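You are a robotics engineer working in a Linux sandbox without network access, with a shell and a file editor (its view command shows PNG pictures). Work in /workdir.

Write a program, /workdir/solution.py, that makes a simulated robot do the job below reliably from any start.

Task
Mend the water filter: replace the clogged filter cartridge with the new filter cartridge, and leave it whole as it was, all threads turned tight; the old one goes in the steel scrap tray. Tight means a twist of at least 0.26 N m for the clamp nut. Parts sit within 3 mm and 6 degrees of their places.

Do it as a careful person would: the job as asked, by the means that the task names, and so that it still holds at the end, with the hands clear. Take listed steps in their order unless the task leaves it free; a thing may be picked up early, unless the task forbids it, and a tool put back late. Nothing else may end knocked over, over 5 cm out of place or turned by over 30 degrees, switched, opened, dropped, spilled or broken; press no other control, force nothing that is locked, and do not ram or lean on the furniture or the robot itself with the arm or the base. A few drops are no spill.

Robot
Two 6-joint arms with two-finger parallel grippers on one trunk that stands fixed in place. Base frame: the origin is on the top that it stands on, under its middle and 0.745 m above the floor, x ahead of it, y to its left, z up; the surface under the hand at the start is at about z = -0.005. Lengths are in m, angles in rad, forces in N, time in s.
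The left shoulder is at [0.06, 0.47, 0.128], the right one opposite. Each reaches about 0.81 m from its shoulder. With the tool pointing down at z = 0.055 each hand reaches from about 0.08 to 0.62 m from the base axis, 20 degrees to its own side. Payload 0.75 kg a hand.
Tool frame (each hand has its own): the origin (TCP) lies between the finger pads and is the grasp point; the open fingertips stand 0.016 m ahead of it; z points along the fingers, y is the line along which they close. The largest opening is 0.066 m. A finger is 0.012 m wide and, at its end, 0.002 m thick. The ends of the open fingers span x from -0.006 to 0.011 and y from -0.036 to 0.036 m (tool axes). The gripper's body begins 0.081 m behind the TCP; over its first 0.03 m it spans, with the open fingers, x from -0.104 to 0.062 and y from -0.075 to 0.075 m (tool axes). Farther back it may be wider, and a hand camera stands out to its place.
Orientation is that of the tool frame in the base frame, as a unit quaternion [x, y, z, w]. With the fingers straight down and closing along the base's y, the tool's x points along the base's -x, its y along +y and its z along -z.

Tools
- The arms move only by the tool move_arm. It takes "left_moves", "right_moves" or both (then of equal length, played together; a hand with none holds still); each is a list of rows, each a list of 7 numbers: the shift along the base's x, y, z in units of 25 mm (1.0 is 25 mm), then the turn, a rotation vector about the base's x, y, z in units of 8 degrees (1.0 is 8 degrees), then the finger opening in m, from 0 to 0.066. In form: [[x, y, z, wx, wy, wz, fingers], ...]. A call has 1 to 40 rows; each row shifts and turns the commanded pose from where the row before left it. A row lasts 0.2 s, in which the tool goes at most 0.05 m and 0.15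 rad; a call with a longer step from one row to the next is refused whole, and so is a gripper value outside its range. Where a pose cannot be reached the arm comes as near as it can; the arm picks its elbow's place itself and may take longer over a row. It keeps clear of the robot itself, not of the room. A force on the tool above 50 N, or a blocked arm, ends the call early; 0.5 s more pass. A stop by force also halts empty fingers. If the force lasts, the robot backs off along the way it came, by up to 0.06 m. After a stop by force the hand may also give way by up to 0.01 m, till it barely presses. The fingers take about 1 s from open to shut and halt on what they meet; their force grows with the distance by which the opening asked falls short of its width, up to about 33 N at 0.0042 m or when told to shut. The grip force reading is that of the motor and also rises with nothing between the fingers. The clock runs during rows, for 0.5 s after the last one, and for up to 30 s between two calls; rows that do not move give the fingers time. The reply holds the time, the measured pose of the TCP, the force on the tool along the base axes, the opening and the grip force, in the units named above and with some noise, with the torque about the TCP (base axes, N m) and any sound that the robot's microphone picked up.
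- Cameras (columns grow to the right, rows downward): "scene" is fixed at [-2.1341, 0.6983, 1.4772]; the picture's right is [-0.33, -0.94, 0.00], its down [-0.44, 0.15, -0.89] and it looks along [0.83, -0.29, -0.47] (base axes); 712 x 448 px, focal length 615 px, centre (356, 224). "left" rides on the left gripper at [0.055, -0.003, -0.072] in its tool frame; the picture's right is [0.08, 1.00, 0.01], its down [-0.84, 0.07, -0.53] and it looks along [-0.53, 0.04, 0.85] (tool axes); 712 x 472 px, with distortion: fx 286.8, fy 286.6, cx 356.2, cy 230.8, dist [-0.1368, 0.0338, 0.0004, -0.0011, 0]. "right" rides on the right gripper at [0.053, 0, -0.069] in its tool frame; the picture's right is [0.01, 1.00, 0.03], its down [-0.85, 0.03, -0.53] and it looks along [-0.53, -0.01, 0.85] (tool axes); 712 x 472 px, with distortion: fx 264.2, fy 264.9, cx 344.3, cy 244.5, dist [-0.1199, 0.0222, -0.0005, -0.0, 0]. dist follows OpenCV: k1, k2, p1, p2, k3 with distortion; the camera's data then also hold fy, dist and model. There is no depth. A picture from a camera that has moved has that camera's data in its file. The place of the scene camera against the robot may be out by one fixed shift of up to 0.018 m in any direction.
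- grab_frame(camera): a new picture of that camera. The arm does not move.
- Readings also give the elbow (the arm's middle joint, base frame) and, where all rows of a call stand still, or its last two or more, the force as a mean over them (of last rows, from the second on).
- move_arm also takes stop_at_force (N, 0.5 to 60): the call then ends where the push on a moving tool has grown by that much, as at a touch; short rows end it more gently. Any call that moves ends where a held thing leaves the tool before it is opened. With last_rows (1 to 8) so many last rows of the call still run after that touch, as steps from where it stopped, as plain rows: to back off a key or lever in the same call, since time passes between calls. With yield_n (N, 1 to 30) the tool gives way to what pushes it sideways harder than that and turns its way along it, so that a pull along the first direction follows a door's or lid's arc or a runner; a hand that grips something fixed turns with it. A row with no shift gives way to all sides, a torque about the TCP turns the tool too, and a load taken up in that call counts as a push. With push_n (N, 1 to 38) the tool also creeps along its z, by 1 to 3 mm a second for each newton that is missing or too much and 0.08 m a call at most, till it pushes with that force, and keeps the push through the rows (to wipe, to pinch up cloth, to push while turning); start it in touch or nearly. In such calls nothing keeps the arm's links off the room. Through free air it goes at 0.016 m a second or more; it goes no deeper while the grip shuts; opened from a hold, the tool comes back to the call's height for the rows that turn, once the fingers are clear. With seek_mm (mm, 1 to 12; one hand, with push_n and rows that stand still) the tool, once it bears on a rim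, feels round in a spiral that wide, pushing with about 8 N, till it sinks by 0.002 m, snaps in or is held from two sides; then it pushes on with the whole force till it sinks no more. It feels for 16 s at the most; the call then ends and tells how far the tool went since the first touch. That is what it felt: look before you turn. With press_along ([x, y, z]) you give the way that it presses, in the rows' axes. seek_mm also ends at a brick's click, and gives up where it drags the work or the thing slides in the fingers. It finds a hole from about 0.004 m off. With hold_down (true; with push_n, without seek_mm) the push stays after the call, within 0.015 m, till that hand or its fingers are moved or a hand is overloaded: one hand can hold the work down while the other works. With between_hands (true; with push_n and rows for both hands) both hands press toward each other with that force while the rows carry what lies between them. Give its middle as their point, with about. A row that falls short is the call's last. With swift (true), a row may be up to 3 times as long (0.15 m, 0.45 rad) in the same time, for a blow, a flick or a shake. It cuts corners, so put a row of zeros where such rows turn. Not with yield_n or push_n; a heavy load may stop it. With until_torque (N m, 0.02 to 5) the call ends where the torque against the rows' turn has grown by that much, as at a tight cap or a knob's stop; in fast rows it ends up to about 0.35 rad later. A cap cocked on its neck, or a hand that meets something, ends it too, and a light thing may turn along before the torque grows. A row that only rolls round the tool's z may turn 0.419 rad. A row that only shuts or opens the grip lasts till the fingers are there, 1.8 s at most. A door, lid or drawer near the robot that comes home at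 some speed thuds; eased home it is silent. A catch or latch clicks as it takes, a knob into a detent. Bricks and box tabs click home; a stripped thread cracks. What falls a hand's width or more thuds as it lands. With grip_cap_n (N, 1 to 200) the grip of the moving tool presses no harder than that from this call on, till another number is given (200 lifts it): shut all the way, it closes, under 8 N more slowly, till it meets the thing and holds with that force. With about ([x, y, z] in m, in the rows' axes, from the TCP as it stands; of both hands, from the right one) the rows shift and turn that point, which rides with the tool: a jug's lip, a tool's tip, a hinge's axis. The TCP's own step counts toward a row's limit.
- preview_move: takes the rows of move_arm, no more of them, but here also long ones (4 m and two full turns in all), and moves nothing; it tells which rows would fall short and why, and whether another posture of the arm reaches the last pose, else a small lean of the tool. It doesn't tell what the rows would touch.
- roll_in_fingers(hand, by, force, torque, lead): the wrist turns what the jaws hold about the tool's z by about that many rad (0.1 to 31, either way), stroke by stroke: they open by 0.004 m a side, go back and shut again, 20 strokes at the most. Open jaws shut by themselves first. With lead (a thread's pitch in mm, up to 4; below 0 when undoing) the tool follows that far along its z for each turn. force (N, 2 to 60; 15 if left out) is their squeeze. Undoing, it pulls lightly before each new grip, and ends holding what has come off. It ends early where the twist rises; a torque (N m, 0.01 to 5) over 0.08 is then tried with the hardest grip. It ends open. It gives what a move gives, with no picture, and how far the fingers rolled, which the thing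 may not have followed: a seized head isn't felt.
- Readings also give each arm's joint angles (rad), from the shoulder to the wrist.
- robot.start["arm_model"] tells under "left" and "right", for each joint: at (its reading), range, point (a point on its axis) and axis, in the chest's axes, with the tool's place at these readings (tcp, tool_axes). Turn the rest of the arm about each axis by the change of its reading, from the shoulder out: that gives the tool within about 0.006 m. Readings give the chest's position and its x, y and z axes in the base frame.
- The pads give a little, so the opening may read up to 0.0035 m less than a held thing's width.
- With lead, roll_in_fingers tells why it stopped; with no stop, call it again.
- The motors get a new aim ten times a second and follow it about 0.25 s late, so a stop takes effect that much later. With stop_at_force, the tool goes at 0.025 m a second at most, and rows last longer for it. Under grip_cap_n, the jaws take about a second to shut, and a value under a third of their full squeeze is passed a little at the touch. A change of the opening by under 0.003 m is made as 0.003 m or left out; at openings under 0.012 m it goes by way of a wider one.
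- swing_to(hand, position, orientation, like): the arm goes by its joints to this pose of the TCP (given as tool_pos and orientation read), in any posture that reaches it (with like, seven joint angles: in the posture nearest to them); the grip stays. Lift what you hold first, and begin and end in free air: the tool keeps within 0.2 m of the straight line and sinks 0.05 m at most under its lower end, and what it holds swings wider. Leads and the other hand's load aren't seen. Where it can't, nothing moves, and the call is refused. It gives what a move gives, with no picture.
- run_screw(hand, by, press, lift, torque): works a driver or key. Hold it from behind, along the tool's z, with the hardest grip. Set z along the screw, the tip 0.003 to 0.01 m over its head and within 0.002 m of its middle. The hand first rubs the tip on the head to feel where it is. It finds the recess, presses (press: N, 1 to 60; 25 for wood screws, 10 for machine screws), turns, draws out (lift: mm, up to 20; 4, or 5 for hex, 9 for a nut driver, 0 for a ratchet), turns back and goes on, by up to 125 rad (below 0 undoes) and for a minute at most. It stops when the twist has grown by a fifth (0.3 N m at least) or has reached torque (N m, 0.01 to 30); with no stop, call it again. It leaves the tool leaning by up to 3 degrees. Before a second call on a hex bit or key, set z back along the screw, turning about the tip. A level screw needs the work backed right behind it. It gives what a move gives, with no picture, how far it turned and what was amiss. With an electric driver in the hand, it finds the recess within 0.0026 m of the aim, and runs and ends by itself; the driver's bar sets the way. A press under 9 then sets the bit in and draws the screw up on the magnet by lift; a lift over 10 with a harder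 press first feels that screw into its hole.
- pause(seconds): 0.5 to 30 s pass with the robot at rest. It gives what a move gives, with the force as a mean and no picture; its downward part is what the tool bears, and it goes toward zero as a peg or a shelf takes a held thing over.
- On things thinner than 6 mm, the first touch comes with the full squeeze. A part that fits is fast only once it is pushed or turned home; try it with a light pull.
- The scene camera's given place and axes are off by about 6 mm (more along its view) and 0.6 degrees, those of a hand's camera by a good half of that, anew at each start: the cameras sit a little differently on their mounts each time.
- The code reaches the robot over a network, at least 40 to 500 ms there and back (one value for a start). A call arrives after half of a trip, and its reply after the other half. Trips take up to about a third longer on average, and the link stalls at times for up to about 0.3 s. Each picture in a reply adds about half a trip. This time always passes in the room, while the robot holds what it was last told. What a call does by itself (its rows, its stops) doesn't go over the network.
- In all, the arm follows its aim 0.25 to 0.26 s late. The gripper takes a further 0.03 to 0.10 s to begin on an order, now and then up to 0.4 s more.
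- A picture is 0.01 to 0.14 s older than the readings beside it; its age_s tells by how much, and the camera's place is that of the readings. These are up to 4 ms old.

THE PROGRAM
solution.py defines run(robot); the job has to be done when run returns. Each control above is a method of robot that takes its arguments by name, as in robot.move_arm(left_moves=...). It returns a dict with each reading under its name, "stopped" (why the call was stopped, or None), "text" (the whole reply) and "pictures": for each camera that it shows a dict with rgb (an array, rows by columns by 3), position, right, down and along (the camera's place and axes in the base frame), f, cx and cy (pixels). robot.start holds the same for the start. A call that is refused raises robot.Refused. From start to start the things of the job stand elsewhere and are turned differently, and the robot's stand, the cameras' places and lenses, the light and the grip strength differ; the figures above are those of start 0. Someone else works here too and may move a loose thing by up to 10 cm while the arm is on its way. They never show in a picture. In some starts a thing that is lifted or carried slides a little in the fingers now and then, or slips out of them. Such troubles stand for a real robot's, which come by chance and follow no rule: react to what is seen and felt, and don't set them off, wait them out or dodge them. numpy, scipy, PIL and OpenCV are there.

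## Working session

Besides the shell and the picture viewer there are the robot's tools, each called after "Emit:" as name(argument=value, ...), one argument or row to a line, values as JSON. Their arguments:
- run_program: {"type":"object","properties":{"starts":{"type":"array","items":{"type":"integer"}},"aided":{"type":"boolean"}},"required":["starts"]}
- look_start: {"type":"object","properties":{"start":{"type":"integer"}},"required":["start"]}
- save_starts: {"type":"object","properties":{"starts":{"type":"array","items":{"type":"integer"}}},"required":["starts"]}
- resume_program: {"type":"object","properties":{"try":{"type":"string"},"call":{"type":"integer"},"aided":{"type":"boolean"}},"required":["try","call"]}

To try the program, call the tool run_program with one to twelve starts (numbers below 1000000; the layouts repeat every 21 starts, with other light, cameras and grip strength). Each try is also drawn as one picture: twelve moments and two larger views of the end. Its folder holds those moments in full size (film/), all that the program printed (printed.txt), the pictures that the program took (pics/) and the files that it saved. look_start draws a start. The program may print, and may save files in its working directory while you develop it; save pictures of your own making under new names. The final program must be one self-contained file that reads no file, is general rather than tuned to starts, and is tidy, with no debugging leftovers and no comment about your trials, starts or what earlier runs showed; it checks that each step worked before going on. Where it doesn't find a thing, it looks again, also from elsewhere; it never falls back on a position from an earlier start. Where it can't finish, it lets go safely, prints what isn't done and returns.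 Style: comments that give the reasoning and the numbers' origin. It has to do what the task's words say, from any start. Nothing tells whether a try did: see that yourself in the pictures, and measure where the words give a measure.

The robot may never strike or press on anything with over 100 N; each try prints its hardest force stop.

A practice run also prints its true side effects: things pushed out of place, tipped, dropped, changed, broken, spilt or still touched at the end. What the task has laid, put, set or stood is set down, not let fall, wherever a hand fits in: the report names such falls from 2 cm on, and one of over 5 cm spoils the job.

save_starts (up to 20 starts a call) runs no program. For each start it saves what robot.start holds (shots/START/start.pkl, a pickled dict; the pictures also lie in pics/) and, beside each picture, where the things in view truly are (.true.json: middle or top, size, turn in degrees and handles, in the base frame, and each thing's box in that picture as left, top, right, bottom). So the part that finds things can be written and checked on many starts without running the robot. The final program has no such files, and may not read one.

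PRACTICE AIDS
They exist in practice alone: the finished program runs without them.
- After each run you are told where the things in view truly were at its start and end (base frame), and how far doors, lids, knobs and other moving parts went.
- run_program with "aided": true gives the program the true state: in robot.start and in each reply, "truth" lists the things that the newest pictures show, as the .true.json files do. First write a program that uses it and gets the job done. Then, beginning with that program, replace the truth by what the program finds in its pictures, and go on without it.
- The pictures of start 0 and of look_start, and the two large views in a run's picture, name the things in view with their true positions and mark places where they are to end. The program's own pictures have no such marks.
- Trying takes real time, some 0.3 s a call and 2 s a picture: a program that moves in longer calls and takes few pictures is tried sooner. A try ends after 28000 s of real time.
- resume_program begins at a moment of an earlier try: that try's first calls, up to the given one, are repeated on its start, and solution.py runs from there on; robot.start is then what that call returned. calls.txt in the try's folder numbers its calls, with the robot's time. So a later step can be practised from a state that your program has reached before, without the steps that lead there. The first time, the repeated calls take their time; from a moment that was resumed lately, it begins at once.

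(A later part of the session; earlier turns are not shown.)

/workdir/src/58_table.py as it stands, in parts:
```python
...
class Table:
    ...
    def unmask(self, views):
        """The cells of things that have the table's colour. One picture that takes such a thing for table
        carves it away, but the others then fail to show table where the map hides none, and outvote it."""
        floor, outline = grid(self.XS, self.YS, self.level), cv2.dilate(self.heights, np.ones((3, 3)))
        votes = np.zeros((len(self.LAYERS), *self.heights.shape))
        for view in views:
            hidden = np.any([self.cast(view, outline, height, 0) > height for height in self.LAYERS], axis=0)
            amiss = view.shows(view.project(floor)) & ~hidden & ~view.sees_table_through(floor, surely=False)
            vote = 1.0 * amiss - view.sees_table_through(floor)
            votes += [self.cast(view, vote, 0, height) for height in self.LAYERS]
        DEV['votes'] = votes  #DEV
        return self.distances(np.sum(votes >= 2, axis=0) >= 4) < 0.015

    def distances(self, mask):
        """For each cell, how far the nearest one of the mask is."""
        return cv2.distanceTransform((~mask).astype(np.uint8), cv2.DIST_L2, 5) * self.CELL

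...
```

View /workdir/v/a.png

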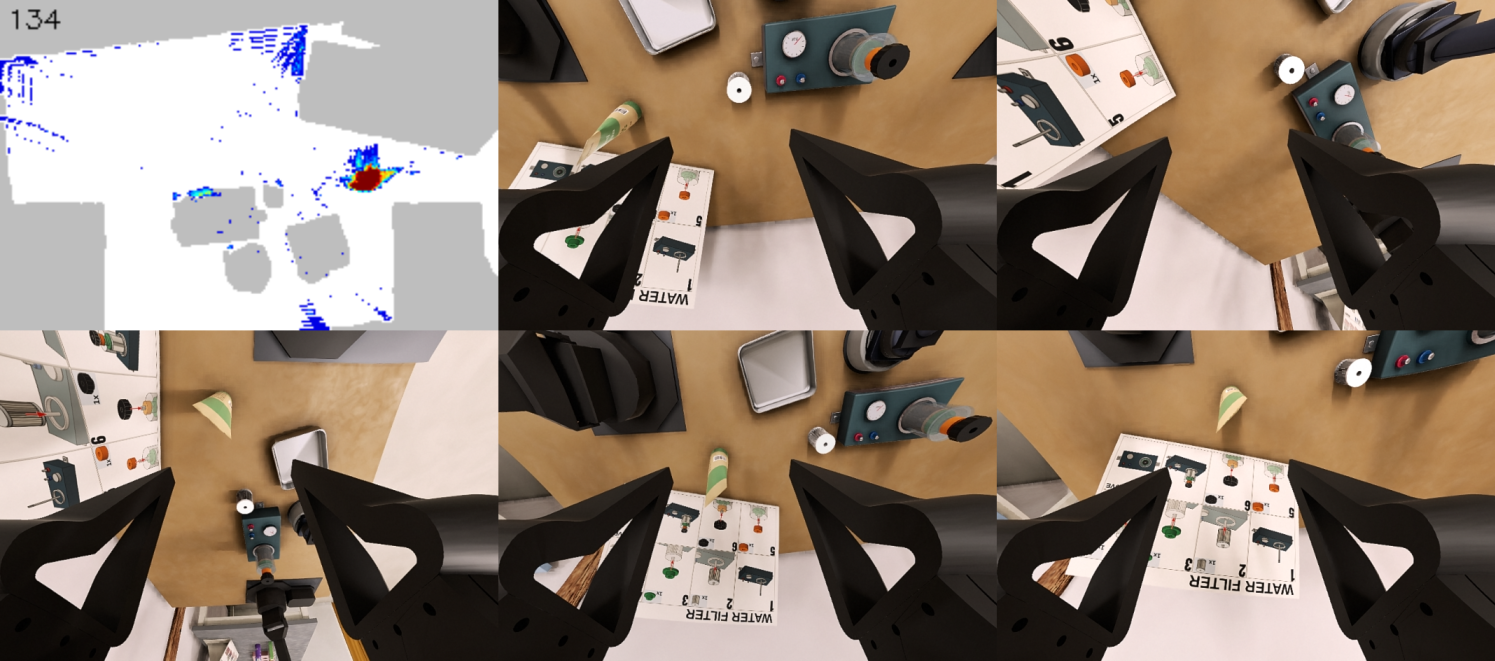

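```bash
cd /workdir && python3 - <<'EOF'
p='src/58_table.py'; s=open(p).read()
old="""        return self.distances(np.sum(votes >= 2, axis=0) >= 4) < 0.015
"""
new="""        tall = (np.sum(votes >= 3, axis=0) >= 8).astype(np.uint8)       # shadows and sheen come out low or thin
        return self.distances(cv2.morphologyEx(tall, cv2.MORPH_OPEN, np.ones((5, 5))) > 0) < 0.018
"""
assert old in s
open(p,'w').write(s.replace(old,new))
EOF
./build.sh; cat t19.py; cat dv.py; sed -n 250,400p src/70_job.py
```

```text
# offline take_stock over many runs: are tray and cartridge found from the survey alone, and where do parts get parked
import sys,dv
from dv import *
from multiprocessing import Pool
def one(r):
    d=load(r); j=d['state']['job']; V=d['views'][:20]; j.views=V; j.table=Table(j.housing,j.arms,V); DEV['log'].clear(); j.active=j.worker
    def no(*a): raise Trouble('needs a look')
    j.travel=no
    old=[l for l in open(f'runs/{r}/log.txt') if 'FOUND' in l or ' place clamp' in l]
    try: j.take_stock()
    except Trouble as e: return r+' '+str(e)+DEV['log'][-1][:150]
    import re
    g=lambda l:np.array(re.search(r'\] .*?\[([^]]*)\]',l)[1].split(),float)
    j.worker.part=j.nut; p=j.free_place(j.worker)
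    return '%s %s %s park %s -> %s'%(r[4:],[re.search(r' 0 14 ([\d.]+)',l)[1] for l in DEV['log'] if 'SEARCH' in l],[int(norm(g(l)-mm(t.pose[:3,3]))) for l,t in zip(old,(j.tray,j.new))],g(old[2])[:2],mm(p[:2,3]))
if __name__=='__main__':
    for x in Pool(2).imap(one,sorted(p[5:] for a in sys.argv[1:] for p in glob.glob('runs/'+a))): print(x)
import pickle,sys,glob
import solution as S
from solution import *
from mont import mont
class U(pickle.Unpickler):
    def persistent_load(s,n): return (lambda *a:True) if n=='fn' else int(n[1:]) if n[0]=='V' and n[1:].isdigit() else getattr(S,n,type(n,(),{}))
def load(run,pics=True):
    p=glob.glob(f'/workdir/runs/{run}')[0]; d=U(open(p+'/dev.pkl','rb')).load()
    fs=sorted([f for f in glob.glob(p+'/pics/*.png') if '/000_' not in f],key=lambda f:int(f.split('/')[-1].split('_')[0]))
    assert len(fs)==len(d['views']),(len(fs),len(d['views']))
    if pics:
        for i,(v,f) in enumerate(zip(d['views'],fs)): v.rgb=cv2.GaussianBlur(cv2.imread(f)[:,:,::-1].copy(),(0,0),0.6); v.block_fingers(); v.index=i
    for a in d['state']['job'].arms: a.__dict__.setdefault('bumps',[])
    if d['state']['job'].table: d['state']['job'].table.arms=d['state']['job'].arms
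    return d
def draw(view,items,k=2,crop=None,gamma=1):
    im=cv2.resize((255*(view.rgb[:,:,::-1]/255.)**gamma).astype('u1'),None,fx=k,fy=k,interpolation=cv2.INTER_CUBIC if k>=1 else cv2.INTER_AREA)
    for j,(shape,pose) in enumerate(items):
        for p in view.outline(shape,pose)[1]: cv2.circle(im,tuple(np.round((p+.5)*k-.5).astype(int)),1 if k>=1 else 0,[(0,0,255),(255,0,255),(0,255,255)][j%3],-1)
    if crop: x,y,w,h=[int(a*k) for a in crop];im=im[y:y+h,x:x+w]
    return im
    # ---- carrying things

    def travel(self, arm, goal):
        """One hand works at a time; the other waits on its own side."""
        if self.active is not arm:
            self.table.travel(self.active, self.lookout(self.active, -1))
            self.active = arm
        self.table.travel(arm, goal)

    @staticmethod
    def tool_for(place, yaw, held):
        """The tool's pose that has a part, held like this, upright at that place."""
        square = frame(held[:3, 3], np.cross(DOWN, held[:3, 2])) @ frame(turn=(0, np.pi, 0))
        return frame(place[:3, 3], (0, 0, yaw)) @ inv(square)

    def overreach(self, arm, part, place):
        """By how much the arm falls short of hovering, fingers down, over a part that stands there."""
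        return arm.overreach(tool_pose(place[:3, 3] + (0, 0, part.height + TIPS + self.HOVER), 0))

    def plan_grasp(self, arm, part):
        """Choose how to take a part as it stands or lies. The hand leans only where its reach or the
        things round about ask for it, for a part taken aslant has to be set down and taken anew."""
        floor = max(carry(part.pose, part.corners)[:, 2].min(), self.table.level)
        yaws, rolls, pitches = np.arange(-180, 180, 15), [0], [0, 7, -7, 15, -15, 25, -25, 33, -33]
        if tilt(part.pose) < 25 * DEG:
            depth = min((part.height - part.tips) / 2, 9 * MM)      # from the pads' hold to the fingertips
            hold, width = carry(part.pose, (0, 0, part.tips + depth)), part.width
        else:
            hold, width = carry(part.pose, (0, 0, part.waist)), 2 * part.radius
            depth = min(hold[2] - floor - 3 * MM, 9 * MM)
        if self.is_on_rod(part):
            yaws, pitches = [self.rod_yaw / DEG], [0]
        elif 25 * DEG < tilt(part.pose) < 155 * DEG:
            yaws = np.arctan2(part.pose[1, 2], part.pose[0, 2]) / DEG + np.array([0, 180])
            rolls = [0, 12, -12, 24, -24] if abs(part.pose[2, 2]) < 0.2 else rolls
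        choices = []
        for yaw, roll, pitch, spare in itertools.product(yaws, rolls, pitches, (0.02, 0.01)):
            base, opening = frame(hold, (0, 0, yaw * DEG)) @ frame(turn=(roll * DEG, 0, 0)), min(width + spare, OPEN)
            pose = base @ tool_pose((0, 0, 0), 0, pitch * DEG) @ frame((-part.hold[0, 3], 0, depth - TIPS))
            if roll and hold[2] - depth * base[2, 2] - abs(base[2, 1]) * opening / 2 < floor:
                continue
            rise = carry(inv(base) @ part.pose, part.corners)[:, 2].max() + depth
            cost = (self.table.cost(arm, pose, opening, rise + self.HOVER) + 0.02 * abs(wrapped(yaw * DEG))
                    + 0.04 * (abs(pitch) + abs(roll)) + (abs(pitch) * DEG > self.SQUARE) + 0.7 * (spare < 0.02)
                    + 10 * sum(norm(gap(pose, other) / ([0.02] * 3 + [0.4] * 3)) < 1 for other in part.blocked))
            choices.append(Grasp(cost, pose, -base[:3, 2], rise, width, opening))
        return min(choices, key=lambda grasp: grasp.cost)

    def pick(self, arm, part):
        """Take a part off the table or the rod, unless it turns out to be somewhere else."""
        self.table.update(but=part)
        planned, expected, doubted = self.plan_grasp(arm, part), part.centre(), not part.sure
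        arm.fingers = planned.opening
        try:
            self.travel(arm, planned.clear_by(self.HOVER))
        except OutOfReach:
            part.blocked.append(planned.pose)
            raise
        if not self.spot(arm, part):
            part.false_leads += [expected] * doubted
            return self.seek(part)
        part.false_leads.clear()
        if norm(part.centre() - expected) > 0.015:
            return
        self.table.update(but=part)
        grasp = self.plan_grasp(arm, part)
        log('  grasp %.2f yaw %.0f lean %.0f' % (grasp.cost, heading(grasp.pose) / DEG, 180 - tilt(grasp.pose) / DEG), grasp.way, mm(grasp.opening - grasp.width))  #DEV
        arm.fingers = grasp.opening
        if norm(gap(grasp.pose, planned.pose)[3:]) > 5 * DEG:
            self.travel(arm, grasp.clear_by(self.HOVER))
        arm.trim(grasp.clear_by(3 * MM), min((grasp.opening - grasp.width) / 6, 1.2 * MM), 3 * MM)
        if arm.sink(grasp.pose, way=grasp.way) > 3 * MM:
            part.blocked += [grasp.pose] * (not self.is_on_rod(part))
            arm.go(grasp.clear_by(3 * MM))
            raise Mishap('the fingers did not get round the %s' % part.name)
        arm.seize(part, grasp.width)
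        self.lift(arm, self.is_on_rod(part))

    def lift(self, arm, off_rod):
        """Straight up. Friction keeps a rising hand up to 10 mm under its command."""
        foot = (arm.pose @ arm.held)[2, 3]
        goal = carry(self.housing.pose, (0, 0, ROD_LENGTH))[2] if off_rod else foot
        arm.shift((0, 0, goal - foot + self.HOVER - arm.lag[2]))
        self.check_hold(arm)

    def meeting(self, giver):
        """The poses in which the giver offers its part, top first, and the other hand takes it: they
        lean toward each other by half its slant each, with the two pairs of fingers at right angles."""
        taker, slant = self.other(giver), giver.slant
        offer = tool_pose(self.MEETING, np.sign(slant) * giver.sign * np.pi / 2, -slant / 2)
        return offer, frame(turn=(0, 0, np.sign(slant) * taker.sign * np.pi / 2)) @ inv(giver.part.hold)

    def pass_over(self, giver):
        """Right a part that is held on its side or upside down: the other hand takes it by its top."""
        taker, part, slant = self.other(giver), giver.part, giver.slant
        offer, take = self.meeting(giver)
        for arm in (taker, giver):
            self.travel(arm, self.lookout(arm, -1))
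        try:
            giver.swing(offer)
            self.check_hold(giver)
            if abs(wrapped(giver.slant - slant)) > 20 * DEG:        # it lies otherwise than was thought
                return
            part.pose, taker.fingers = giver.pose @ giver.held, OPEN
            way, rise = -part.pose[:3, 2], part.height - part.tips
            taker.swing(stepped(part.pose @ take, -(rise + 0.08) * way))
            taker.go(stepped(part.pose @ take, -(rise + 0.02) * way))
            view = taker.look()
            guesses = [stepped(part.pose, ahead * MM * way) @ part.size for ahead in (-6, 0, 6)]
            poses = [part.pose] + [swung @ inv(part.size) for _, _, swung in view.slide(part.shape, guesses, 20)]
            find = best_of([part.refine(view, pose, part.OFFERED, (4, 3, 2)) for pose in poses])
            log('  PASS', part.name, round(giver.slant / DEG), round(find.score, 2), mm((find.pose - part.pose)[:3, 3]), (gap(find.pose, part.pose)[3:] / DEG).round(1), giver.joints, taker.joints); show(part, find)  #DEV
            if find.score > SEEN:
                part.pose = stepped(part.pose, part.centre(find.pose) - part.centre())
            taker.fingers = min(2 * part.radius + 0.016, OPEN)
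            taker.trim(stepped(part.pose @ take, -(rise + 4 * MM) * way), 1.2 * MM, 1.2 * MM)
            if taker.sink(part.pose @ take, 4 * MM, way, 3 * TOUCH) > 4 * MM:     # sideways, friction reads higher
                raise Mishap('the fingers did not get round the %s' % part.name)
            taker.seize(part, part.width)
            giver.part = None
        finally:
            empty = giver if taker.part else taker
            empty.grip(OPEN)
            empty.shift(-0.08 * empty.pose[:3, 2])
            for arm in (empty, self.other(empty)):
                arm.swing(self.lookout(arm, -1))
        self.check_hold(taker)

    def free_place(self, arm, handing_over=False):
        """A bare place near the filter with room for this hand's part, and for the other hand if that is to take it."""
        table, part, choices = self.table, arm.part, []
        table.update(but=part)
        roomy = table.space > part.radius + 0.012
        # Things of unknown shape may be taller than the map has them, so keep well aloof from those.
        strange = (table.heights > 0.025) & (table.distances(table.relief(HOUSING, self.housing.pose) > 0) > 0.04)
        gaps = np.dstack([table.space, table.distances(strange)])
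        for place, (space, aloof) in zip(table.places(roomy, 4), gaps[::4, ::4][roomy[::4, ::4]]):
            distance = norm(place[:2] - self.housing.pose[:2, 3])
            # Nearer to a shoulder than 0.22 m, the elbow folds up.
            shoulder = min(norm(place[:2] - hand.shoulder[:2]) for hand in self.arms)
            if distance > 0.4 or place[0] < 0.03 or shoulder < 0.22 or self.overreach(arm, part, frame(place)) > -0.01:
                continue
            short = self.overreach(self.other(arm), part, frame(place)) + 0.01
            if handing_over and short > self.STRETCH:
                continue
            # Leave the strip that both hands reach free for handing over.
            cost = 40 * max(short, 0) if handing_over else 10 * max(0.14 - short, 0)
            cost += 2 * distance + 2 * max(0.3 - shoulder, 0) + 8 * max(part.radius + 0.045 - space, 0)
            cost += 6 * max(0.14 - aloof, 0)        # the gripper's body reaches that far to the side
            cost += sum(table.best_yaw(hand, place + (0, 0, part.tips + TIPS), min(part.width + 0.02, OPEN), step=30)[0]
                        for hand in (self.arms if handing_over else [arm]))
```

Emit:
run_program(
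  starts=[196,217,238,259,280,155,176,156,157,158,159,160],
)

```text
start 196: the program ran to its end; ended at 1096 s after 632 calls; force stops 0; side effects: none; picture: runs/026_start196/film.png
truly, at the start (base frame, m): filter cartridge middle [0.182, -0.17, 0.025], turned 83.0 degrees; baffle disc middle [0.208, 0.102, 0.111], turned -96.0 degrees; filter bowl middle [0.208, 0.102, 0.085], turned -96.0 degrees; sealing collar middle [0.208, 0.102, 0.133], turned -96.0 degrees; clamp nut middle [0.208, 0.102, 0.152], turned 49.0 degrees; clogged filter cartridge middle [0.208, 0.102, 0.074], turned -96.0 degrees; steel scrap tray top [0.216, -0.341, -0.001], turned -110.0 degrees; steel scrap tray middle [0.216, -0.341, 0.009], turned -110.0 degrees; leaflet middle [0.4, -0.498, 0.133], turned -95.0 degrees
truly, at the end (base frame, m): filter cartridge middle [0.208, 0.102, 0.074], turned 82.0 degrees; baffle disc middle [0.208, 0.101, 0.111], turned -97.0 degrees; filter bowl middle [0.207, 0.102, 0.085], turned -104.0 degrees; sealing collar middle [0.208, 0.101, 0.133], turned -102.0 degrees; clamp nut middle [0.208, 0.102, 0.151], turned -146.0 degrees; clogged filter cartridge middle [0.216, -0.335, 0.028], turned -7.0 degrees; steel scrap tray middle [0.216, -0.341, 0.009], turned -110.0 degrees; leaflet middle [0.4, -0.498, 0.133], turned -95.0 degrees
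The filter is mended; the clamp nut bore a twist of 0.65 N m.

start 217: the program ran to its end; ended at 667 s after 370 calls; force stops 0; side effects: none; picture: runs/026_start217/film.png
truly, at the start (base frame, m): filter cartridge middle [0.182, -0.17, 0.025], turned 83.0 degrees; baffle disc middle [0.208, 0.102, 0.111], turned -96.0 degrees; filter bowl middle [0.208, 0.102, 0.085], turned -96.0 degrees; sealing collar middle [0.208, 0.102, 0.133], turned -96.0 degrees; clamp nut middle [0.208, 0.102, 0.152], turned 49.0 degrees; clogged filter cartridge middle [0.208, 0.102, 0.074], turned -96.0 degrees; steel scrap tray top [0.216, -0.341, -0.001], turned -110.0 degrees; strip box middle [0.432, 0.153, 0.095], turned 20.0 degrees; after-wax oil bottle middle [0.317, 0.279, 0.049], turned 47.0 degrees; steel scrap tray middle [0.216, -0.341, 0.009], turned -110.0 degrees; leaflet middle [0.4, -0.498, 0.133], turned -95.0 degrees
truly, at the end (base frame, m): filter cartridge middle [0.182, -0.17, 0.025], turned 83.0 degrees; baffle disc middle [0.346, 0.423, 0.004], turned -112.0 degrees; filter bowl middle [0.468, 0.343, 0.036], turned -96.0 degrees; sealing collar middle [0.167, 0.242, 0.002], turned 113.0 degrees; clamp nut middle [0.09, 0.201, 0.006], turned 8.0 degrees; clogged filter cartridge middle [0.548, 0.285, 0.025], turned 16.0 degrees; steel scrap tray top [0.216, -0.341, -0.001], turned -110.0 degrees; after-wax oil bottle middle [0.317, 0.279, 0.049], turned 47.0 degrees; strip box middle [0.432, 0.153, 0.095], turned 20.0 degrees; steel scrap tray middle [0.216, -0.341, 0.009], turned -110.0 degrees; leaflet middle [0.4, -0.498, 0.133], turned -95.0 degrees
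Stopped: something is in the way of the left hand. Not done: put the clogged cartridge in the tray; fit the new cartridge; fit the baffle disc; fit the filter bowl; fit the sealing collar; turn the clamp nut tight.

start 238: the program ran to its end; ended at 1013 s after 667 calls; force stops 0; side effects: none; picture: runs/026_start238/film.png
truly, at the start (base frame, m): filter cartridge middle [0.182, -0.17, 0.025], turned 83.0 degrees; baffle disc middle [0.208, 0.102, 0.111], turned -96.0 degrees; filter bowl middle [0.208, 0.102, 0.085], turned -96.0 degrees; sealing collar middle [0.208, 0.102, 0.133], turned -96.0 degrees; clamp nut middle [0.208, 0.102, 0.152], turned 49.0 degrees; clogged filter cartridge middle [0.208, 0.102, 0.074], turned -96.0 degrees; steel scrap tray top [0.216, -0.341, -0.001], turned -110.0 degrees; steel scrap tray middle [0.216, -0.341, 0.009], turned -110.0 degrees
truly, at the end (base frame, m): filter cartridge middle [0.208, 0.101, 0.074], turned 81.0 degrees; baffle disc middle [0.208, 0.101, 0.111], turned -96.0 degrees; filter bowl middle [0.207, 0.103, 0.085], turned -100.0 degrees; clamp nut middle [0.208, 0.102, 0.151], turned -162.0 degrees; clogged filter cartridge middle [0.213, -0.34, 0.028], turned 23.0 degrees; steel scrap tray middle [0.216, -0.341, 0.009], turned -110.0 degrees; leaflet middle [0.4, -0.498, 0.133], turned -95.0 degrees
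The filter is mended; the clamp nut bore a twist of 0.58 N m.

start 259: the program ran to its end; ended at 991 s after 645 calls; force stops 0; side effects: none; picture: runs/026_start259/film.png
truly, at the start (base frame, m): filter cartridge middle [0.182, -0.17, 0.025], turned 83.0 degrees; baffle disc middle [0.208, 0.102, 0.111], turned -96.0 degrees; filter bowl middle [0.208, 0.102, 0.085], turned -96.0 degrees; sealing collar middle [0.208, 0.102, 0.133], turned -96.0 degrees; clamp nut middle [0.208, 0.102, 0.152], turned 49.0 degrees; clogged filter cartridge middle [0.208, 0.102, 0.074], turned -96.0 degrees; steel scrap tray top [0.216, -0.341, -0.001], turned -110.0 degrees; steel scrap tray middle [0.216, -0.341, 0.009], turned -110.0 degrees; leaflet middle [0.4, -0.498, 0.133], turned -95.0 degrees
truly, at the end (base frame, m): filter cartridge middle [0.208, 0.101, 0.074], turned 77.0 degrees; baffle disc middle [0.208, 0.102, 0.111], turned -98.0 degrees; filter bowl middle [0.207, 0.101, 0.085], turned -103.0 degrees; sealing collar middle [0.208, 0.101, 0.133], turned -118.0 degrees; clamp nut middle [0.208, 0.102, 0.151], turned -114.0 degrees; clogged filter cartridge middle [0.219, -0.34, 0.028], turned 32.0 degrees; steel scrap tray top [0.216, -0.341, -0.001], turned -110.0 degrees; steel scrap tray middle [0.216, -0.341, 0.009], turned -110.0 degrees; leaflet middle [0.4, -0.498, 0.133], turned -95.0 degrees
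The filter is mended; the clamp nut bore a twist of 0.61 N m.

start 280: the program ran to its end; ended at 1066 s after 641 calls; force stops 0; side effects: none; picture: runs/026_start280/film.png
truly, at the start (base frame, m): filter cartridge middle [0.182, -0.17, 0.025], turned 83.0 degrees; baffle disc middle [0.208, 0.102, 0.111], turned -96.0 degrees; filter bowl middle [0.208, 0.102, 0.085], turned -96.0 degrees; sealing collar middle [0.208, 0.102, 0.133], turned -96.0 degrees; clamp nut middle [0.208, 0.102, 0.152], turned 49.0 degrees; clogged filter cartridge middle [0.208, 0.102, 0.074], turned -96.0 degrees; steel scrap tray top [0.216, -0.341, -0.001], turned -110.0 degrees; strip box middle [0.432, 0.153, 0.095], turned 20.0 degrees; after-wax oil bottle middle [0.317, 0.279, 0.049], turned 47.0 degrees; steel scrap tray middle [0.216, -0.341, 0.009], turned -110.0 degrees; leaflet middle [0.4, -0.498, 0.133], turned -95.0 degrees
truly, at the end (base frame, m): filter cartridge middle [0.208, 0.102, 0.074], turned 78.0 degrees; baffle disc middle [0.207, 0.102, 0.111], turned -79.0 degrees; filter bowl middle [0.208, 0.102, 0.085], turned -97.0 degrees; sealing collar middle [0.208, 0.102, 0.133], turned 83.0 degrees; clamp nut middle [0.208, 0.102, 0.151], turned -130.0 degrees; clogged filter cartridge middle [0.213, -0.34, 0.028], turned -20.0 degrees; after-wax oil bottle middle [0.317, 0.279, 0.049], turned 47.0 degrees; steel scrap tray middle [0.216, -0.341, 0.009], turned -110.0 degrees; strip box middle [0.432, 0.153, 0.095], turned 20.0 degrees; leaflet middle [0.4, -0.498, 0.133], turned -95.0 degrees
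The filter is mended; the clamp nut bore a twist of 0.63 N m.

start 155: the program ran to its end; ended at 968 s after 601 calls; force stops 0; side effects: none; picture: runs/026_start155/film.png
truly, at the start (base frame, m): filter cartridge middle [0.182, -0.064, 0.025], turned 60.0 degrees; baffle disc middle [0.122, 0.112, 0.103], turned -83.0 degrees; filter bowl middle [0.122, 0.112, 0.079], turned -83.0 degrees; sealing collar middle [0.122, 0.112, 0.122], turned -83.0 degrees; clamp nut middle [0.122, 0.112, 0.139], turned 26.0 degrees; clogged filter cartridge middle [0.122, 0.112, 0.069], turned -83.0 degrees; steel scrap tray top [0.054, -0.173, 0.002], turned -72.0 degrees; leaflet middle [0.442, -0.362, 0.136], turned -103.0 degrees; cream tube middle [0.23, -0.292, 0.083], turned 136.0 degrees
truly, at the end (base frame, m): filter cartridge middle [0.122, 0.112, 0.069], turned 45.0 degrees; baffle disc middle [0.122, 0.113, 0.103], turned -82.0 degrees; filter bowl middle [0.122, 0.112, 0.079], turned -82.0 degrees; sealing collar middle [0.122, 0.112, 0.122], turned -84.0 degrees; clamp nut middle [0.122, 0.112, 0.138], turned -153.0 degrees; clogged filter cartridge middle [0.052, -0.177, 0.029], turned -11.0 degrees; steel scrap tray top [0.054, -0.173, 0.002], turned -72.0 degrees; cream tube middle [0.23, -0.292, 0.083], turned 136.0 degrees; leaflet middle [0.442, -0.362, 0.136], turned -103.0 degrees; steel scrap tray middle [0.054, -0.173, 0.014], turned -72.0 degrees
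The filter is mended; the clamp nut bore a twist of 0.62 N m.

start 176: the program ran to its end; ended at 1100 s after 584 calls; force stops 0; side effects: none; picture: runs/026_start176/film.png
truly, at the start (base frame, m): filter cartridge middle [0.182, -0.064, 0.025], turned 60.0 degrees; filter bowl middle [0.122, 0.112, 0.079], turned -83.0 degrees; clamp nut middle [0.122, 0.112, 0.139], turned 26.0 degrees; clogged filter cartridge middle [0.122, 0.112, 0.069], turned -83.0 degrees; steel scrap tray top [0.054, -0.173, 0.002], turned -72.0 degrees; cream tube middle [0.23, -0.292, 0.083], turned 136.0 degrees; steel scrap tray middle [0.054, -0.173, 0.014], turned -72.0 degrees; leaflet middle [0.442, -0.362, 0.136], turned -103.0 degrees
truly, at the end (base frame, m): filter cartridge middle [0.123, 0.112, 0.069], turned 120.0 degrees; baffle disc middle [0.123, 0.112, 0.103], turned -82.0 degrees; filter bowl middle [0.123, 0.113, 0.079], turned -83.0 degrees; sealing collar middle [0.122, 0.112, 0.122], turned -82.0 degrees; clamp nut middle [0.122, 0.112, 0.138], turned -65.0 degrees; clogged filter cartridge middle [0.056, -0.175, 0.029], turned -83.0 degrees; steel scrap tray top [0.054, -0.173, 0.002], turned -72.0 degrees; cream tube middle [0.23, -0.292, 0.083], turned 136.0 degrees; leaflet middle [0.442, -0.362, 0.136], turned -103.0 degrees; steel scrap tray middle [0.054, -0.173, 0.014], turned -72.0 degrees
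The filter is mended; the clamp nut bore a twist of 0.59 N m.

start 156: the program ran to its end; ended at 1055 s after 615 calls; force stops 0; side effects: none; picture: runs/026_start156/film.png
truly, at the start (base frame, m): filter cartridge middle [0.234, -0.2, 0.017], turned -97.0 degrees; baffle disc middle [0.261, 0.074, 0.093], turned -87.0 degrees; filter bowl middle [0.261, 0.074, 0.07], turned -87.0 degrees; sealing collar middle [0.261, 0.074, 0.112], turned -87.0 degrees; clamp nut middle [0.261, 0.074, 0.129], turned 62.0 degrees; clogged filter cartridge middle [0.261, 0.074, 0.06], turned -87.0 degrees; steel scrap tray top [0.216, -0.419, -0.004], turned -68.0 degrees; steel scrap tray middle [0.216, -0.419, 0.006], turned -68.0 degrees; polish remover pump middle [0.184, 0.224, 0.066], turned -144.0 degrees; leaflet middle [0.578, -0.372, 0.115], turned -96.0 degrees
truly, at the end (base frame, m): filter cartridge middle [0.261, 0.074, 0.06], turned -147.0 degrees; baffle disc middle [0.26, 0.075, 0.093], turned -112.0 degrees; filter bowl middle [0.262, 0.074, 0.07], turned -88.0 degrees; sealing collar middle [0.26, 0.075, 0.112], turned -88.0 degrees; clamp nut middle [0.261, 0.074, 0.127], turned 20.0 degrees; clogged filter cartridge middle [0.212, -0.416, 0.021], turned -30.0 degrees; steel scrap tray top [0.216, -0.419, -0.004], turned -68.0 degrees; polish remover pump middle [0.184, 0.224, 0.066], turned -144.0 degrees; steel scrap tray middle [0.216, -0.419, 0.006], turned -68.0 degrees
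The filter is mended; the clamp nut bore a twist of 0.62 N m.

start 157: the program ran to its end; ended at 1001 s after 621 calls; force stops 0; side effects: none; picture: runs/026_start157/film.png
truly, at the start (base frame, m): filter cartridge middle [0.096, -0.022, 0.022], turned -119.0 degrees; baffle disc middle [0.261, 0.079, 0.102], turned -91.0 degrees; filter bowl middle [0.261, 0.079, 0.078], turned -91.0 degrees; sealing collar middle [0.261, 0.079, 0.122], turned -91.0 degrees; clamp nut middle [0.261, 0.079, 0.139], turned 87.0 degrees; clogged filter cartridge middle [0.261, 0.079, 0.067], turned -91.0 degrees; steel scrap tray top [0.213, -0.402, -0.001], turned -80.0 degrees; steel scrap tray middle [0.213, -0.402, 0.01], turned -80.0 degrees
truly, at the end (base frame, m): filter cartridge middle [0.262, 0.079, 0.067], turned -135.0 degrees; baffle disc middle [0.261, 0.079, 0.102], turned -81.0 degrees; filter bowl middle [0.262, 0.08, 0.078], turned -92.0 degrees; sealing collar middle [0.262, 0.079, 0.122], turned -95.0 degrees; clamp nut middle [0.261, 0.079, 0.138], turned -171.0 degrees; clogged filter cartridge middle [0.213, -0.402, 0.026], turned 114.0 degrees; steel scrap tray top [0.213, -0.402, -0.001], turned -80.0 degrees; steel scrap tray middle [0.213, -0.402, 0.01], turned -80.0 degrees; rose wax refill middle [0.188, -0.611, 0.049], turned 122.0 degrees
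The filter is mended; the clamp nut bore a twist of 0.57 N m.

start 158: the program ran to its end; ended at 995 s after 548 calls; force stops 0; side effects: none; picture: runs/026_start158/film.png
truly, at the start (base frame, m): filter cartridge middle [0.122, 0.027, 0.022], turned 82.0 degrees; baffle disc middle [0.23, 0.121, 0.104], turned -97.0 degrees; filter bowl middle [0.23, 0.121, 0.079], turned -97.0 degrees; sealing collar middle [0.23, 0.121, 0.124], turned -97.0 degrees; clamp nut middle [0.23, 0.121, 0.14], turned -96.0 degrees; clogged filter cartridge middle [0.23, 0.121, 0.068], turned -97.0 degrees; steel scrap tray top [0.123, -0.153, -0.001], turned 99.0 degrees; leaflet middle [0.399, -0.475, 0.125], turned -105.0 degrees; washing-up liquid middle [0.383, 0.263, 0.107], turned 6.0 degrees
truly, at the end (base frame, m): filter cartridge middle [0.229, 0.121, 0.068], turned 6.0 degrees; baffle disc middle [0.229, 0.121, 0.104], turned -99.0 degrees; filter bowl middle [0.229, 0.121, 0.079], turned -98.0 degrees; sealing collar middle [0.229, 0.121, 0.124], turned -113.0 degrees; clamp nut middle [0.23, 0.121, 0.14], turned 177.0 degrees; clogged filter cartridge middle [0.129, -0.155, 0.027], turned -22.0 degrees; steel scrap tray top [0.123, -0.153, -0.001], turned 99.0 degrees; washing-up liquid middle [0.383, 0.263, 0.107], turned 6.0 degrees; leaflet middle [0.399, -0.475, 0.125], turned -105.0 degrees; steel scrap tray middle [0.123, -0.153, 0.011], turned 99.0 degrees
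The filter is mended; the clamp nut bore a twist of 0.64 N m.

start 159: the program ran to its end; ended at 1030 s after 548 calls; force stops 0; side effects: none; picture: runs/026_start159/film.png
truly, at the start (base frame, m): filter cartridge middle [0.254, 0.124, 0.018], turned 31.0 degrees; baffle disc middle [0.156, 0.119, 0.101], turned -83.0 degrees; filter bowl middle [0.156, 0.119, 0.076], turned -83.0 degrees; clamp nut middle [0.156, 0.119, 0.14], turned 135.0 degrees; clogged filter cartridge middle [0.156, 0.119, 0.065], turned -83.0 degrees; steel scrap tray top [0.116, -0.291, -0.005], turned -50.0 degrees; leaflet middle [0.485, -0.366, 0.114], turned -91.0 degrees; steel scrap tray middle [0.116, -0.291, 0.006], turned -50.0 degrees
truly, at the end (base frame, m): filter cartridge middle [0.156, 0.119, 0.065], turned 16.0 degrees; baffle disc middle [0.155, 0.119, 0.101], turned -83.0 degrees; filter bowl middle [0.157, 0.119, 0.076], turned -82.0 degrees; sealing collar middle [0.155, 0.119, 0.122], turned -83.0 degrees; clamp nut middle [0.156, 0.119, 0.139], turned 84.0 degrees; clogged filter cartridge middle [0.115, -0.294, 0.023], turned -8.0 degrees; steel scrap tray top [0.116, -0.29, -0.005], turned -50.0 degrees; steel scrap tray middle [0.116, -0.29, 0.006], turned -50.0 degrees; leaflet middle [0.485, -0.366, 0.114], turned -91.0 degrees
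The filter is mended; the clamp nut bore a twist of 0.65 N m.

start 160: the program ran to its end; ended at 1084 s after 626 calls; force stops 0; side effects: none; picture: runs/026_start160/film.png
truly, at the start (base frame, m): filter cartridge middle [0.182, -0.095, 0.02], turned -47.0 degrees; baffle disc middle [0.249, 0.089, 0.104], turned -92.0 degrees; filter bowl middle [0.249, 0.089, 0.079], turned -92.0 degrees; sealing collar middle [0.249, 0.089, 0.125], turned -92.0 degrees; clamp nut middle [0.249, 0.089, 0.143], turned 163.0 degrees; clogged filter cartridge middle [0.249, 0.089, 0.068], turned -92.0 degrees; steel scrap tray top [0.321, -0.213, -0.004], turned -19.0 degrees; steel scrap tray middle [0.321, -0.213, 0.006], turned -19.0 degrees; lotion bottle middle [0.644, -0.041, 0.082], turned -146.0 degrees
truly, at the end (base frame, m): filter cartridge middle [0.249, 0.089, 0.068], turned 117.0 degrees; baffle disc middle [0.249, 0.089, 0.104], turned -109.0 degrees; filter bowl middle [0.249, 0.089, 0.079], turned -92.0 degrees; sealing collar middle [0.249, 0.089, 0.125], turned -92.0 degrees; clamp nut middle [0.249, 0.089, 0.142], turned 133.0 degrees; clogged filter cartridge middle [0.319, -0.216, 0.024], turned 45.0 degrees; steel scrap tray top [0.321, -0.213, -0.004], turned -19.0 degrees; steel scrap tray middle [0.321, -0.213, 0.006], turned -19.0 degrees; leaflet middle [0.536, -0.398, 0.116], turned -90.0 degrees
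The filter is mended; the clamp nut bore a twist of 0.62 N m.
```

```bash
cd /workdir && grep -n -v -E 'stroke|trim|  wind' runs/026_start217/log.txt | cut -c1-190 | tail -120
```

```text
106:[215 374s v37] MISHAP the clogged cartridge slipped out of the fingers
107:[215 374s v37] ===== scrap ['clogged cartridge']
108:[217 378s v37]   travel left [208.3 101.4 244.4] 0 cost 0.00 height 0.244
109:[219 380s v38]   spot clogged cartridge 0.93 [206.5 101.1  47. ] moved [  0.   -0.5 -92.5] tilt 0.3 UNSURE centre [206.3 101.1  76.2] 
110:[219 380s v38]   travel left [208.3 101.1 151.5] 0 cost 0.01 height 0.240
111:[221 383s v39]   spot clogged cartridge 0.81 [206.5 101.   46.5] moved [ 0.1 -0.1 -0.5] tilt 0.0 [179.  122.5  68.5]
112:[221 383s v39]   grasp 0.72 yaw -0 lean 0 [-0. -0. -1.] 19.4
114:[232 396s v39]   sink 8 [ 0.4  0.8 -0.1] [-0.  -0.2  0.2] lag [ 0.3  0.3 -5.6] pressed -0.1 [-0.2 -1.5  2.4]
115:[233 398s v39]   grip clogged cartridge -1.8
116:[235 402s v40]   held clogged cartridge 0.91 [-1.4 -0.   0.3] change [-1.4 -0.   0.3] tilt [1.1 0.2] open -1.8
117:[235 402s v40]   place clogged cartridge 0.45 [330.    0.   -2.5] 42
118:[235 402s v40]   travel left [331.5  -0.1  83.5] 0 cost 0.06 height 0.222
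119:[237 407s v41]   held clogged cartridge 0.84 [0.5 0.  5.2] change [1.9 0.  4.9] tilt [-2.8 -0. ] open -2.4
121:[243 413s v41]   sink 4 [-0.2  0.1 -9. ] [ 0.  -0.2 -0.1] lag [-0.6 -2.3  3.3] pressed 3.8 [ 3.4 -5.5  6.1]
122:[243 413s v41]   let go clogged cartridge [330.1  -0.1  -1.6] table -2.5
123:[247 418s v42]   spot clogged cartridge 0.8 [330.5  -0.7  -1.8] moved [-0.3 -0.4 -0.2] tilt 1.2 [122.  81.  43.]
124:[247 418s v42]   travel left [220. 290. 350.] 0 cost 0.00 height 0.350
125:[248 423s v42]   travel right [331.7  -0.5 103. ] 0 cost 0.00 height 0.352
126:[250 428s v43]   spot clogged cartridge 0.92 [334.2  -2.2  -3.6] moved [ 1.2 -0.9 -2. ] tilt 6.2 [129.  82.  43.]
127:[250 428s v43]   grasp 0.00 yaw -0 lean 0 [-0. -0. -1.] 19.4
129:[261 441s v43]   sink 8 [0.2 0.2 0.2] [-0.1 -0.1  0.2] lag [-1.9  0.2  0.4] pressed 0.2 [0.8 0.8 2.3]
130:[262 443s v43]   grip clogged cartridge -2.4
131:[264 444s v44]   held clogged cartridge 0.82 [ 1.5 -0.1 -2.6] change [ 5.9 -0.1 -0.2] tilt [-0.1  0. ] open -2.4
132:[264 444s v44]   travel right [ 230.5 -196.8  340. ] -32 cost 0.00 height 0.340
133:[266 449s v45]   NOTSEEN scrap tray 0.43 [ 193.3 -373.7   -2.5] moved [-19.5 -29.3  -0. ] tilt 0.0 UNSURE centre [ 193.3 -373.7   12.5] 
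134:[266 449s v45]     leads []
135:[266 449s v45]   travel right [ 230.5 -196.8  340. ] -32 cost 0.00 height 0.340
136:[268 452s v46]   travel right [ 150.  -277.3  340. ] 36 cost 0.00 height 0.340
137:[270 456s v47]   travel right [ 361. -300.  390.] 113 cost 0.00 height 0.390
138:[272 461s v48]     leads []
139:[272 461s v48]   travel right [150. -80. 310.] 0 cost 0.00 height 0.385
140:[274 470s v49]     leads []
141:[274 470s v49]   travel right [ 270. -110.  310.] 60 cost 0.00 height 0.310
142:[276 475s v50]     leads []
143:[276 475s v50]   travel right [ 220. -100.  310.] 160 cost 0.00 height 0.310
144:[278 481s v51]     leads []
145:[278 481s v51]   travel right [ 330. -220.  340.] 150 cost 0.00 height 0.340
146:[280 485s v52]     leads [(1.02, [221.1, -343.0, 12.5], 0), (0.62, [-9.3, 9.0, 12.4], 0)]
147:[280 485s v52]   travel right [ 200. -300.  330.] 90 cost 0.00 height 0.332
148:[282 490s v53]     leads [(1.11, [221.1, -343.0, 12.5], 0), (0.99, [206.7, 118.2, 12.5], 0)]
149:[282 490s v53]   travel right [ 220. -290.  350.] 0 cost 0.00 height 0.350
150:[283 495s v53]   travel left [150.  115.5 300. ] 3 cost 0.00 height 0.354
151:[285 498s v54]   travel left [183.6 173.6 300. ] -67 cost 0.00 height 0.300
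152:[287 502s v55]   travel left [250.8 158.9 300. ] -137 cost 0.00 height 0.300
153:[289 506s v56]     leads [(1.42, [206.7, 118.2, 12.5], 0), (1.11, [221.1, -343.0, 12.5], 0)]
154:[289 506s v56]   SEARCH scrap tray 2 9 1.42 [206.7 118.2  12.5] 0 
155:[289 506s v56]   place clogged cartridge 0.45 [330.    0.   -2.5] 63
156:[289 506s v56]   travel left [220. 290. 350.] 0 cost 0.00 height 0.350
157:[290 516s v56]   travel right [333.4   0.1  80.6] 0 cost 0.00 height 0.349
158:[292 521s v57]   held clogged cartridge 0.79 [ 1.1 -0.1  1. ] change [-0.3 -0.   3.6] tilt [0.1 0. ] open -2.4
160:[301 531s v57]   sink 7 [ 0.5 -0.2 -6.9] [-0.1  0.2  0.2] lag [-1.3  0.1 -0.2] pressed 6.4 [1.4 1.7 8.3]
161:[301 531s v57]   let go clogged cartridge [329.7   0.3  -3.6] table -2.5
162:[305 536s v58]   spot clogged cartridge 0.79 [330.5   0.2  -3.6] moved [ 0.2 -0.1  0.1] tilt 1.3 [105.  66.  34.]
163:[305 536s v58]   travel right [ 220. -290.  350.] 0 cost 0.00 height 0.350
164:[306 541s v58]   travel left [331.6   0.2 101.3] 0 cost 0.00 height 0.354
165:[308 546s v59]   spot clogged cartridge 0.76 [331.8   1.2  -1.8] moved [1.3 0.9 1.7] tilt 1.3 [136.5  91.   49. ]
166:[308 546s v59]   grasp 0.00 yaw -0 lean 0 [-0. -0. -1.] 19.4
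168:[317 556s v59]   sink 7 [ 0.6  0.3 -0.7] [ 0.  -0.2 -0.1] lag [ 0.2 -1.7 -1.1] pressed -1.3 [-0.8  0.9  1.3]
169:[318 559s v59]   grip clogged cartridge -2.4
170:[320 560s v60]   held clogged cartridge 0.89 [-0.4 -0.  -1.2] change [ 0.9 -0.  -0.4] tilt [0.3 0.1] open -2.4
171:[320 560s v60]   travel left [150.  251.3 340. ] 2 cost 0.02 height 0.340
172:[322 565s v61]   spot scrap tray 0.68 [196.2 111.   46.3] moved [-10.5  -7.2  48.8] tilt 0.0 UNSURE centre [196.2 111.   61.3] 
173:[322 565s v61]   travel left [150.  246.2 340. ] 0 cost 0.00 height 0.342
174:[324 568s v62]   spot scrap tray 0.65 [195.9 110.1  46.3] moved [-0.3 -0.9  0. ] tilt 0.0 [56. 70. 73.]
175:[324 568s v62]   travel left [196.3 111.8  85.9] 75 cost 72.97 height 0.342
176:[324 568s v62]   TIGHT [ 0.   0.   0.   0.   0.   0.7  3.1  4.3 12.2 52.7 66.4]
177:[334 582s v62]   sink 9 [  -0.1   -0.3 -112.9] [ 0.6  0.5 -0.2] lag [-1.6 -0.3 -8.8] pressed 7.5 [-2.3  4.9  8.8]
178:[334 582s v62] MISHAP something is in the way of the left hand
179:[334 582s v62] ===== scrap ['clogged cartridge']
180:[334 582s v62]   travel left [150.  245.3 340. ] 0 cost 0.03 height 0.340
181:[336 587s v63]   spot scrap tray 0.66 [195.6 108.4  46.3] moved [-0.2 -1.6  0. ] tilt 0.0 [57. 72. 74.]
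182:[336 587s v63]   travel left [195.2 106.7  85.9] -105 cost 75.95 height 0.343
183:[336 587s v63]   TIGHT [ 0.   0.   0.   0.   0.   0.3  2.7  5.9 13.1 54.  66. ]
184:[337 593s v63]   sink 0 [   0.4   -1.8 -112.9] [ 0.2 -0.8 -0.5] lag [  0.5  -1.7 -10.3] pressed 14.6 [ 0.3  0.9 15.9]
185:[337 593s v63] MISHAP something is in the way of the left hand
186:[337 593s v63] ===== scrap ['clogged cartridge']
187:[337 593s v63]   travel left [150.  243.8 340. ] 0 cost 0.01 height 0.340
188:[339 599s v64]   spot scrap tray 0.64 [195.8 108.1  46.3] moved [ 0.2 -0.3  0. ] tilt 0.0 [64. 80. 83.]
189:[339 599s v64]   travel left [197.4 108.9  85.9] 30 cost 74.43 height 0.343
190:[339 599s v64]   TIGHT [ 0.   0.   0.   0.   0.   0.3  2.8  6.  12.5 52.8 64.6]
191:[340 603s v64]   sink 0 [   1.1   -0.4 -116.6] [ 1.1  1.  -0.2] lag [  1.1  -0.4 -13.7] pressed 16.7 [-1.6  2.  18. ]
192:[340 603s v64] MISHAP something is in the way of the left hand
193:[340 603s v64] ===== scrap ['clogged cartridge']
194:[340 603s v64]   travel left [150.  243.5 340. ] 0 cost 0.01 height 0.340
195:[342 607s v65]   spot scrap tray 0.65 [195.8 107.4  46.3] moved [-0.  -0.7  0. ] tilt 0.0 [66. 81. 84.]
196:[342 607s v65]   travel left [196.3 109.1  85.9] 75 cost 69.06 height 0.343
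197:[342 607s v65]   TIGHT [ 0.   0.   0.   0.   0.   0.2  3.3  4.6 10.1 50.8 64.4]
198:[349 617s v65]   sink 6 [   0.8   -0.4 -121.5] [ 0.7  0.4 -0. ] lag [ 1.9  0.8 -4.8] pressed 8.5 [-0.4 -0.2 10.4]
199:[349 617s v65] MISHAP something is in the way of the left hand
200:[349 617s v65] ===== scrap ['clogged cartridge']
201:[349 617s v65]   travel left [150.  242.8 340. ] 0 cost 0.00 height 0.340
202:[351 622s v66]   spot scrap tray 0.67 [195.8 108.   46.3] moved [ 0.   0.6 -0. ] tilt 0.0 [66. 82. 85.]
203:[351 622s v66]   travel left [194.3 107.1  85.9] -150 cost 70.63 height 0.343
204:[351 622s v66]   TIGHT [ 0.   0.   0.   0.   0.   0.2  2.9  4.3 11.5 51.7 65.4]
205:[352 629s v66]   BUMP left [186.8 105.5 211.4] [-5.   2.7 28.9]
206:[353 631s v66] MISHAP something is in the way of the left hand
207:[353 631s v66] Traceback (most recent call last):
208:  File "solution.py", line 1892, in run
209:    job.work()
210:    ~~~~~~~~^^
211:  File "solution.py", line 1874, in work
212:    self.attempt(step, *parts)
213:    ~~~~~~~~~~~~^^^^^^^^^^^^^^
214:  File "solution.py", line 1856, in attempt
215:    raise Trouble(reason)
216:<run_path>.Trouble: something is in the way of the left hand
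217:
218:[353 631s v66] ===== put_away ['']
219:[353 631s v66]   place clogged cartridge 0.97 [550.  280.   -2.5] 99
220:[353 631s v66]   travel left [551.8 280.   81.9] 0 cost 0.85 height 0.352
221:[355 640s v67]   held clogged cartridge 0.92 [11.3  0.5 11.1] change [11.8  0.5 12.4] tilt [-14.9  -0.6] open -2.4
223:[363 652s v67]   sink 5 [ 0.  -0.3 -9.6] [ 0.1 -0.1 -0.2] lag [ 3.1 -0.   1.8] pressed 3.6 [ 6.9 -2.9  5.4]
224:[363 652s v67]   let go clogged cartridge [549.6 280.1  -0.7] table -2.5
225:[367 657s v68]   spot clogged cartridge 0.9 [549.9 280.   -1.1] moved [-0.1 -0.2 -0.4] tilt 0.3 [125.5  86.   50. ]
226:[367 657s v68] ===== put_away ['']
227:[367 657s v68] ===== back_off ['']
228:[369 661s v68]    > move_arm None {'left hand out of reach, approached as far as the arm can': 'row 6 (row 6: joint 5 at its end (1 is at the shoulder); short by 0.004 m and 0.0 rad)'}
229:[369 661s v68] ===== travel ['', '']
230:[369 661s v68]   travel left [220. 290. 350.] 0 cost 1.18 height 0.350
231:[370 667s v68] cpu 62.268123775
```

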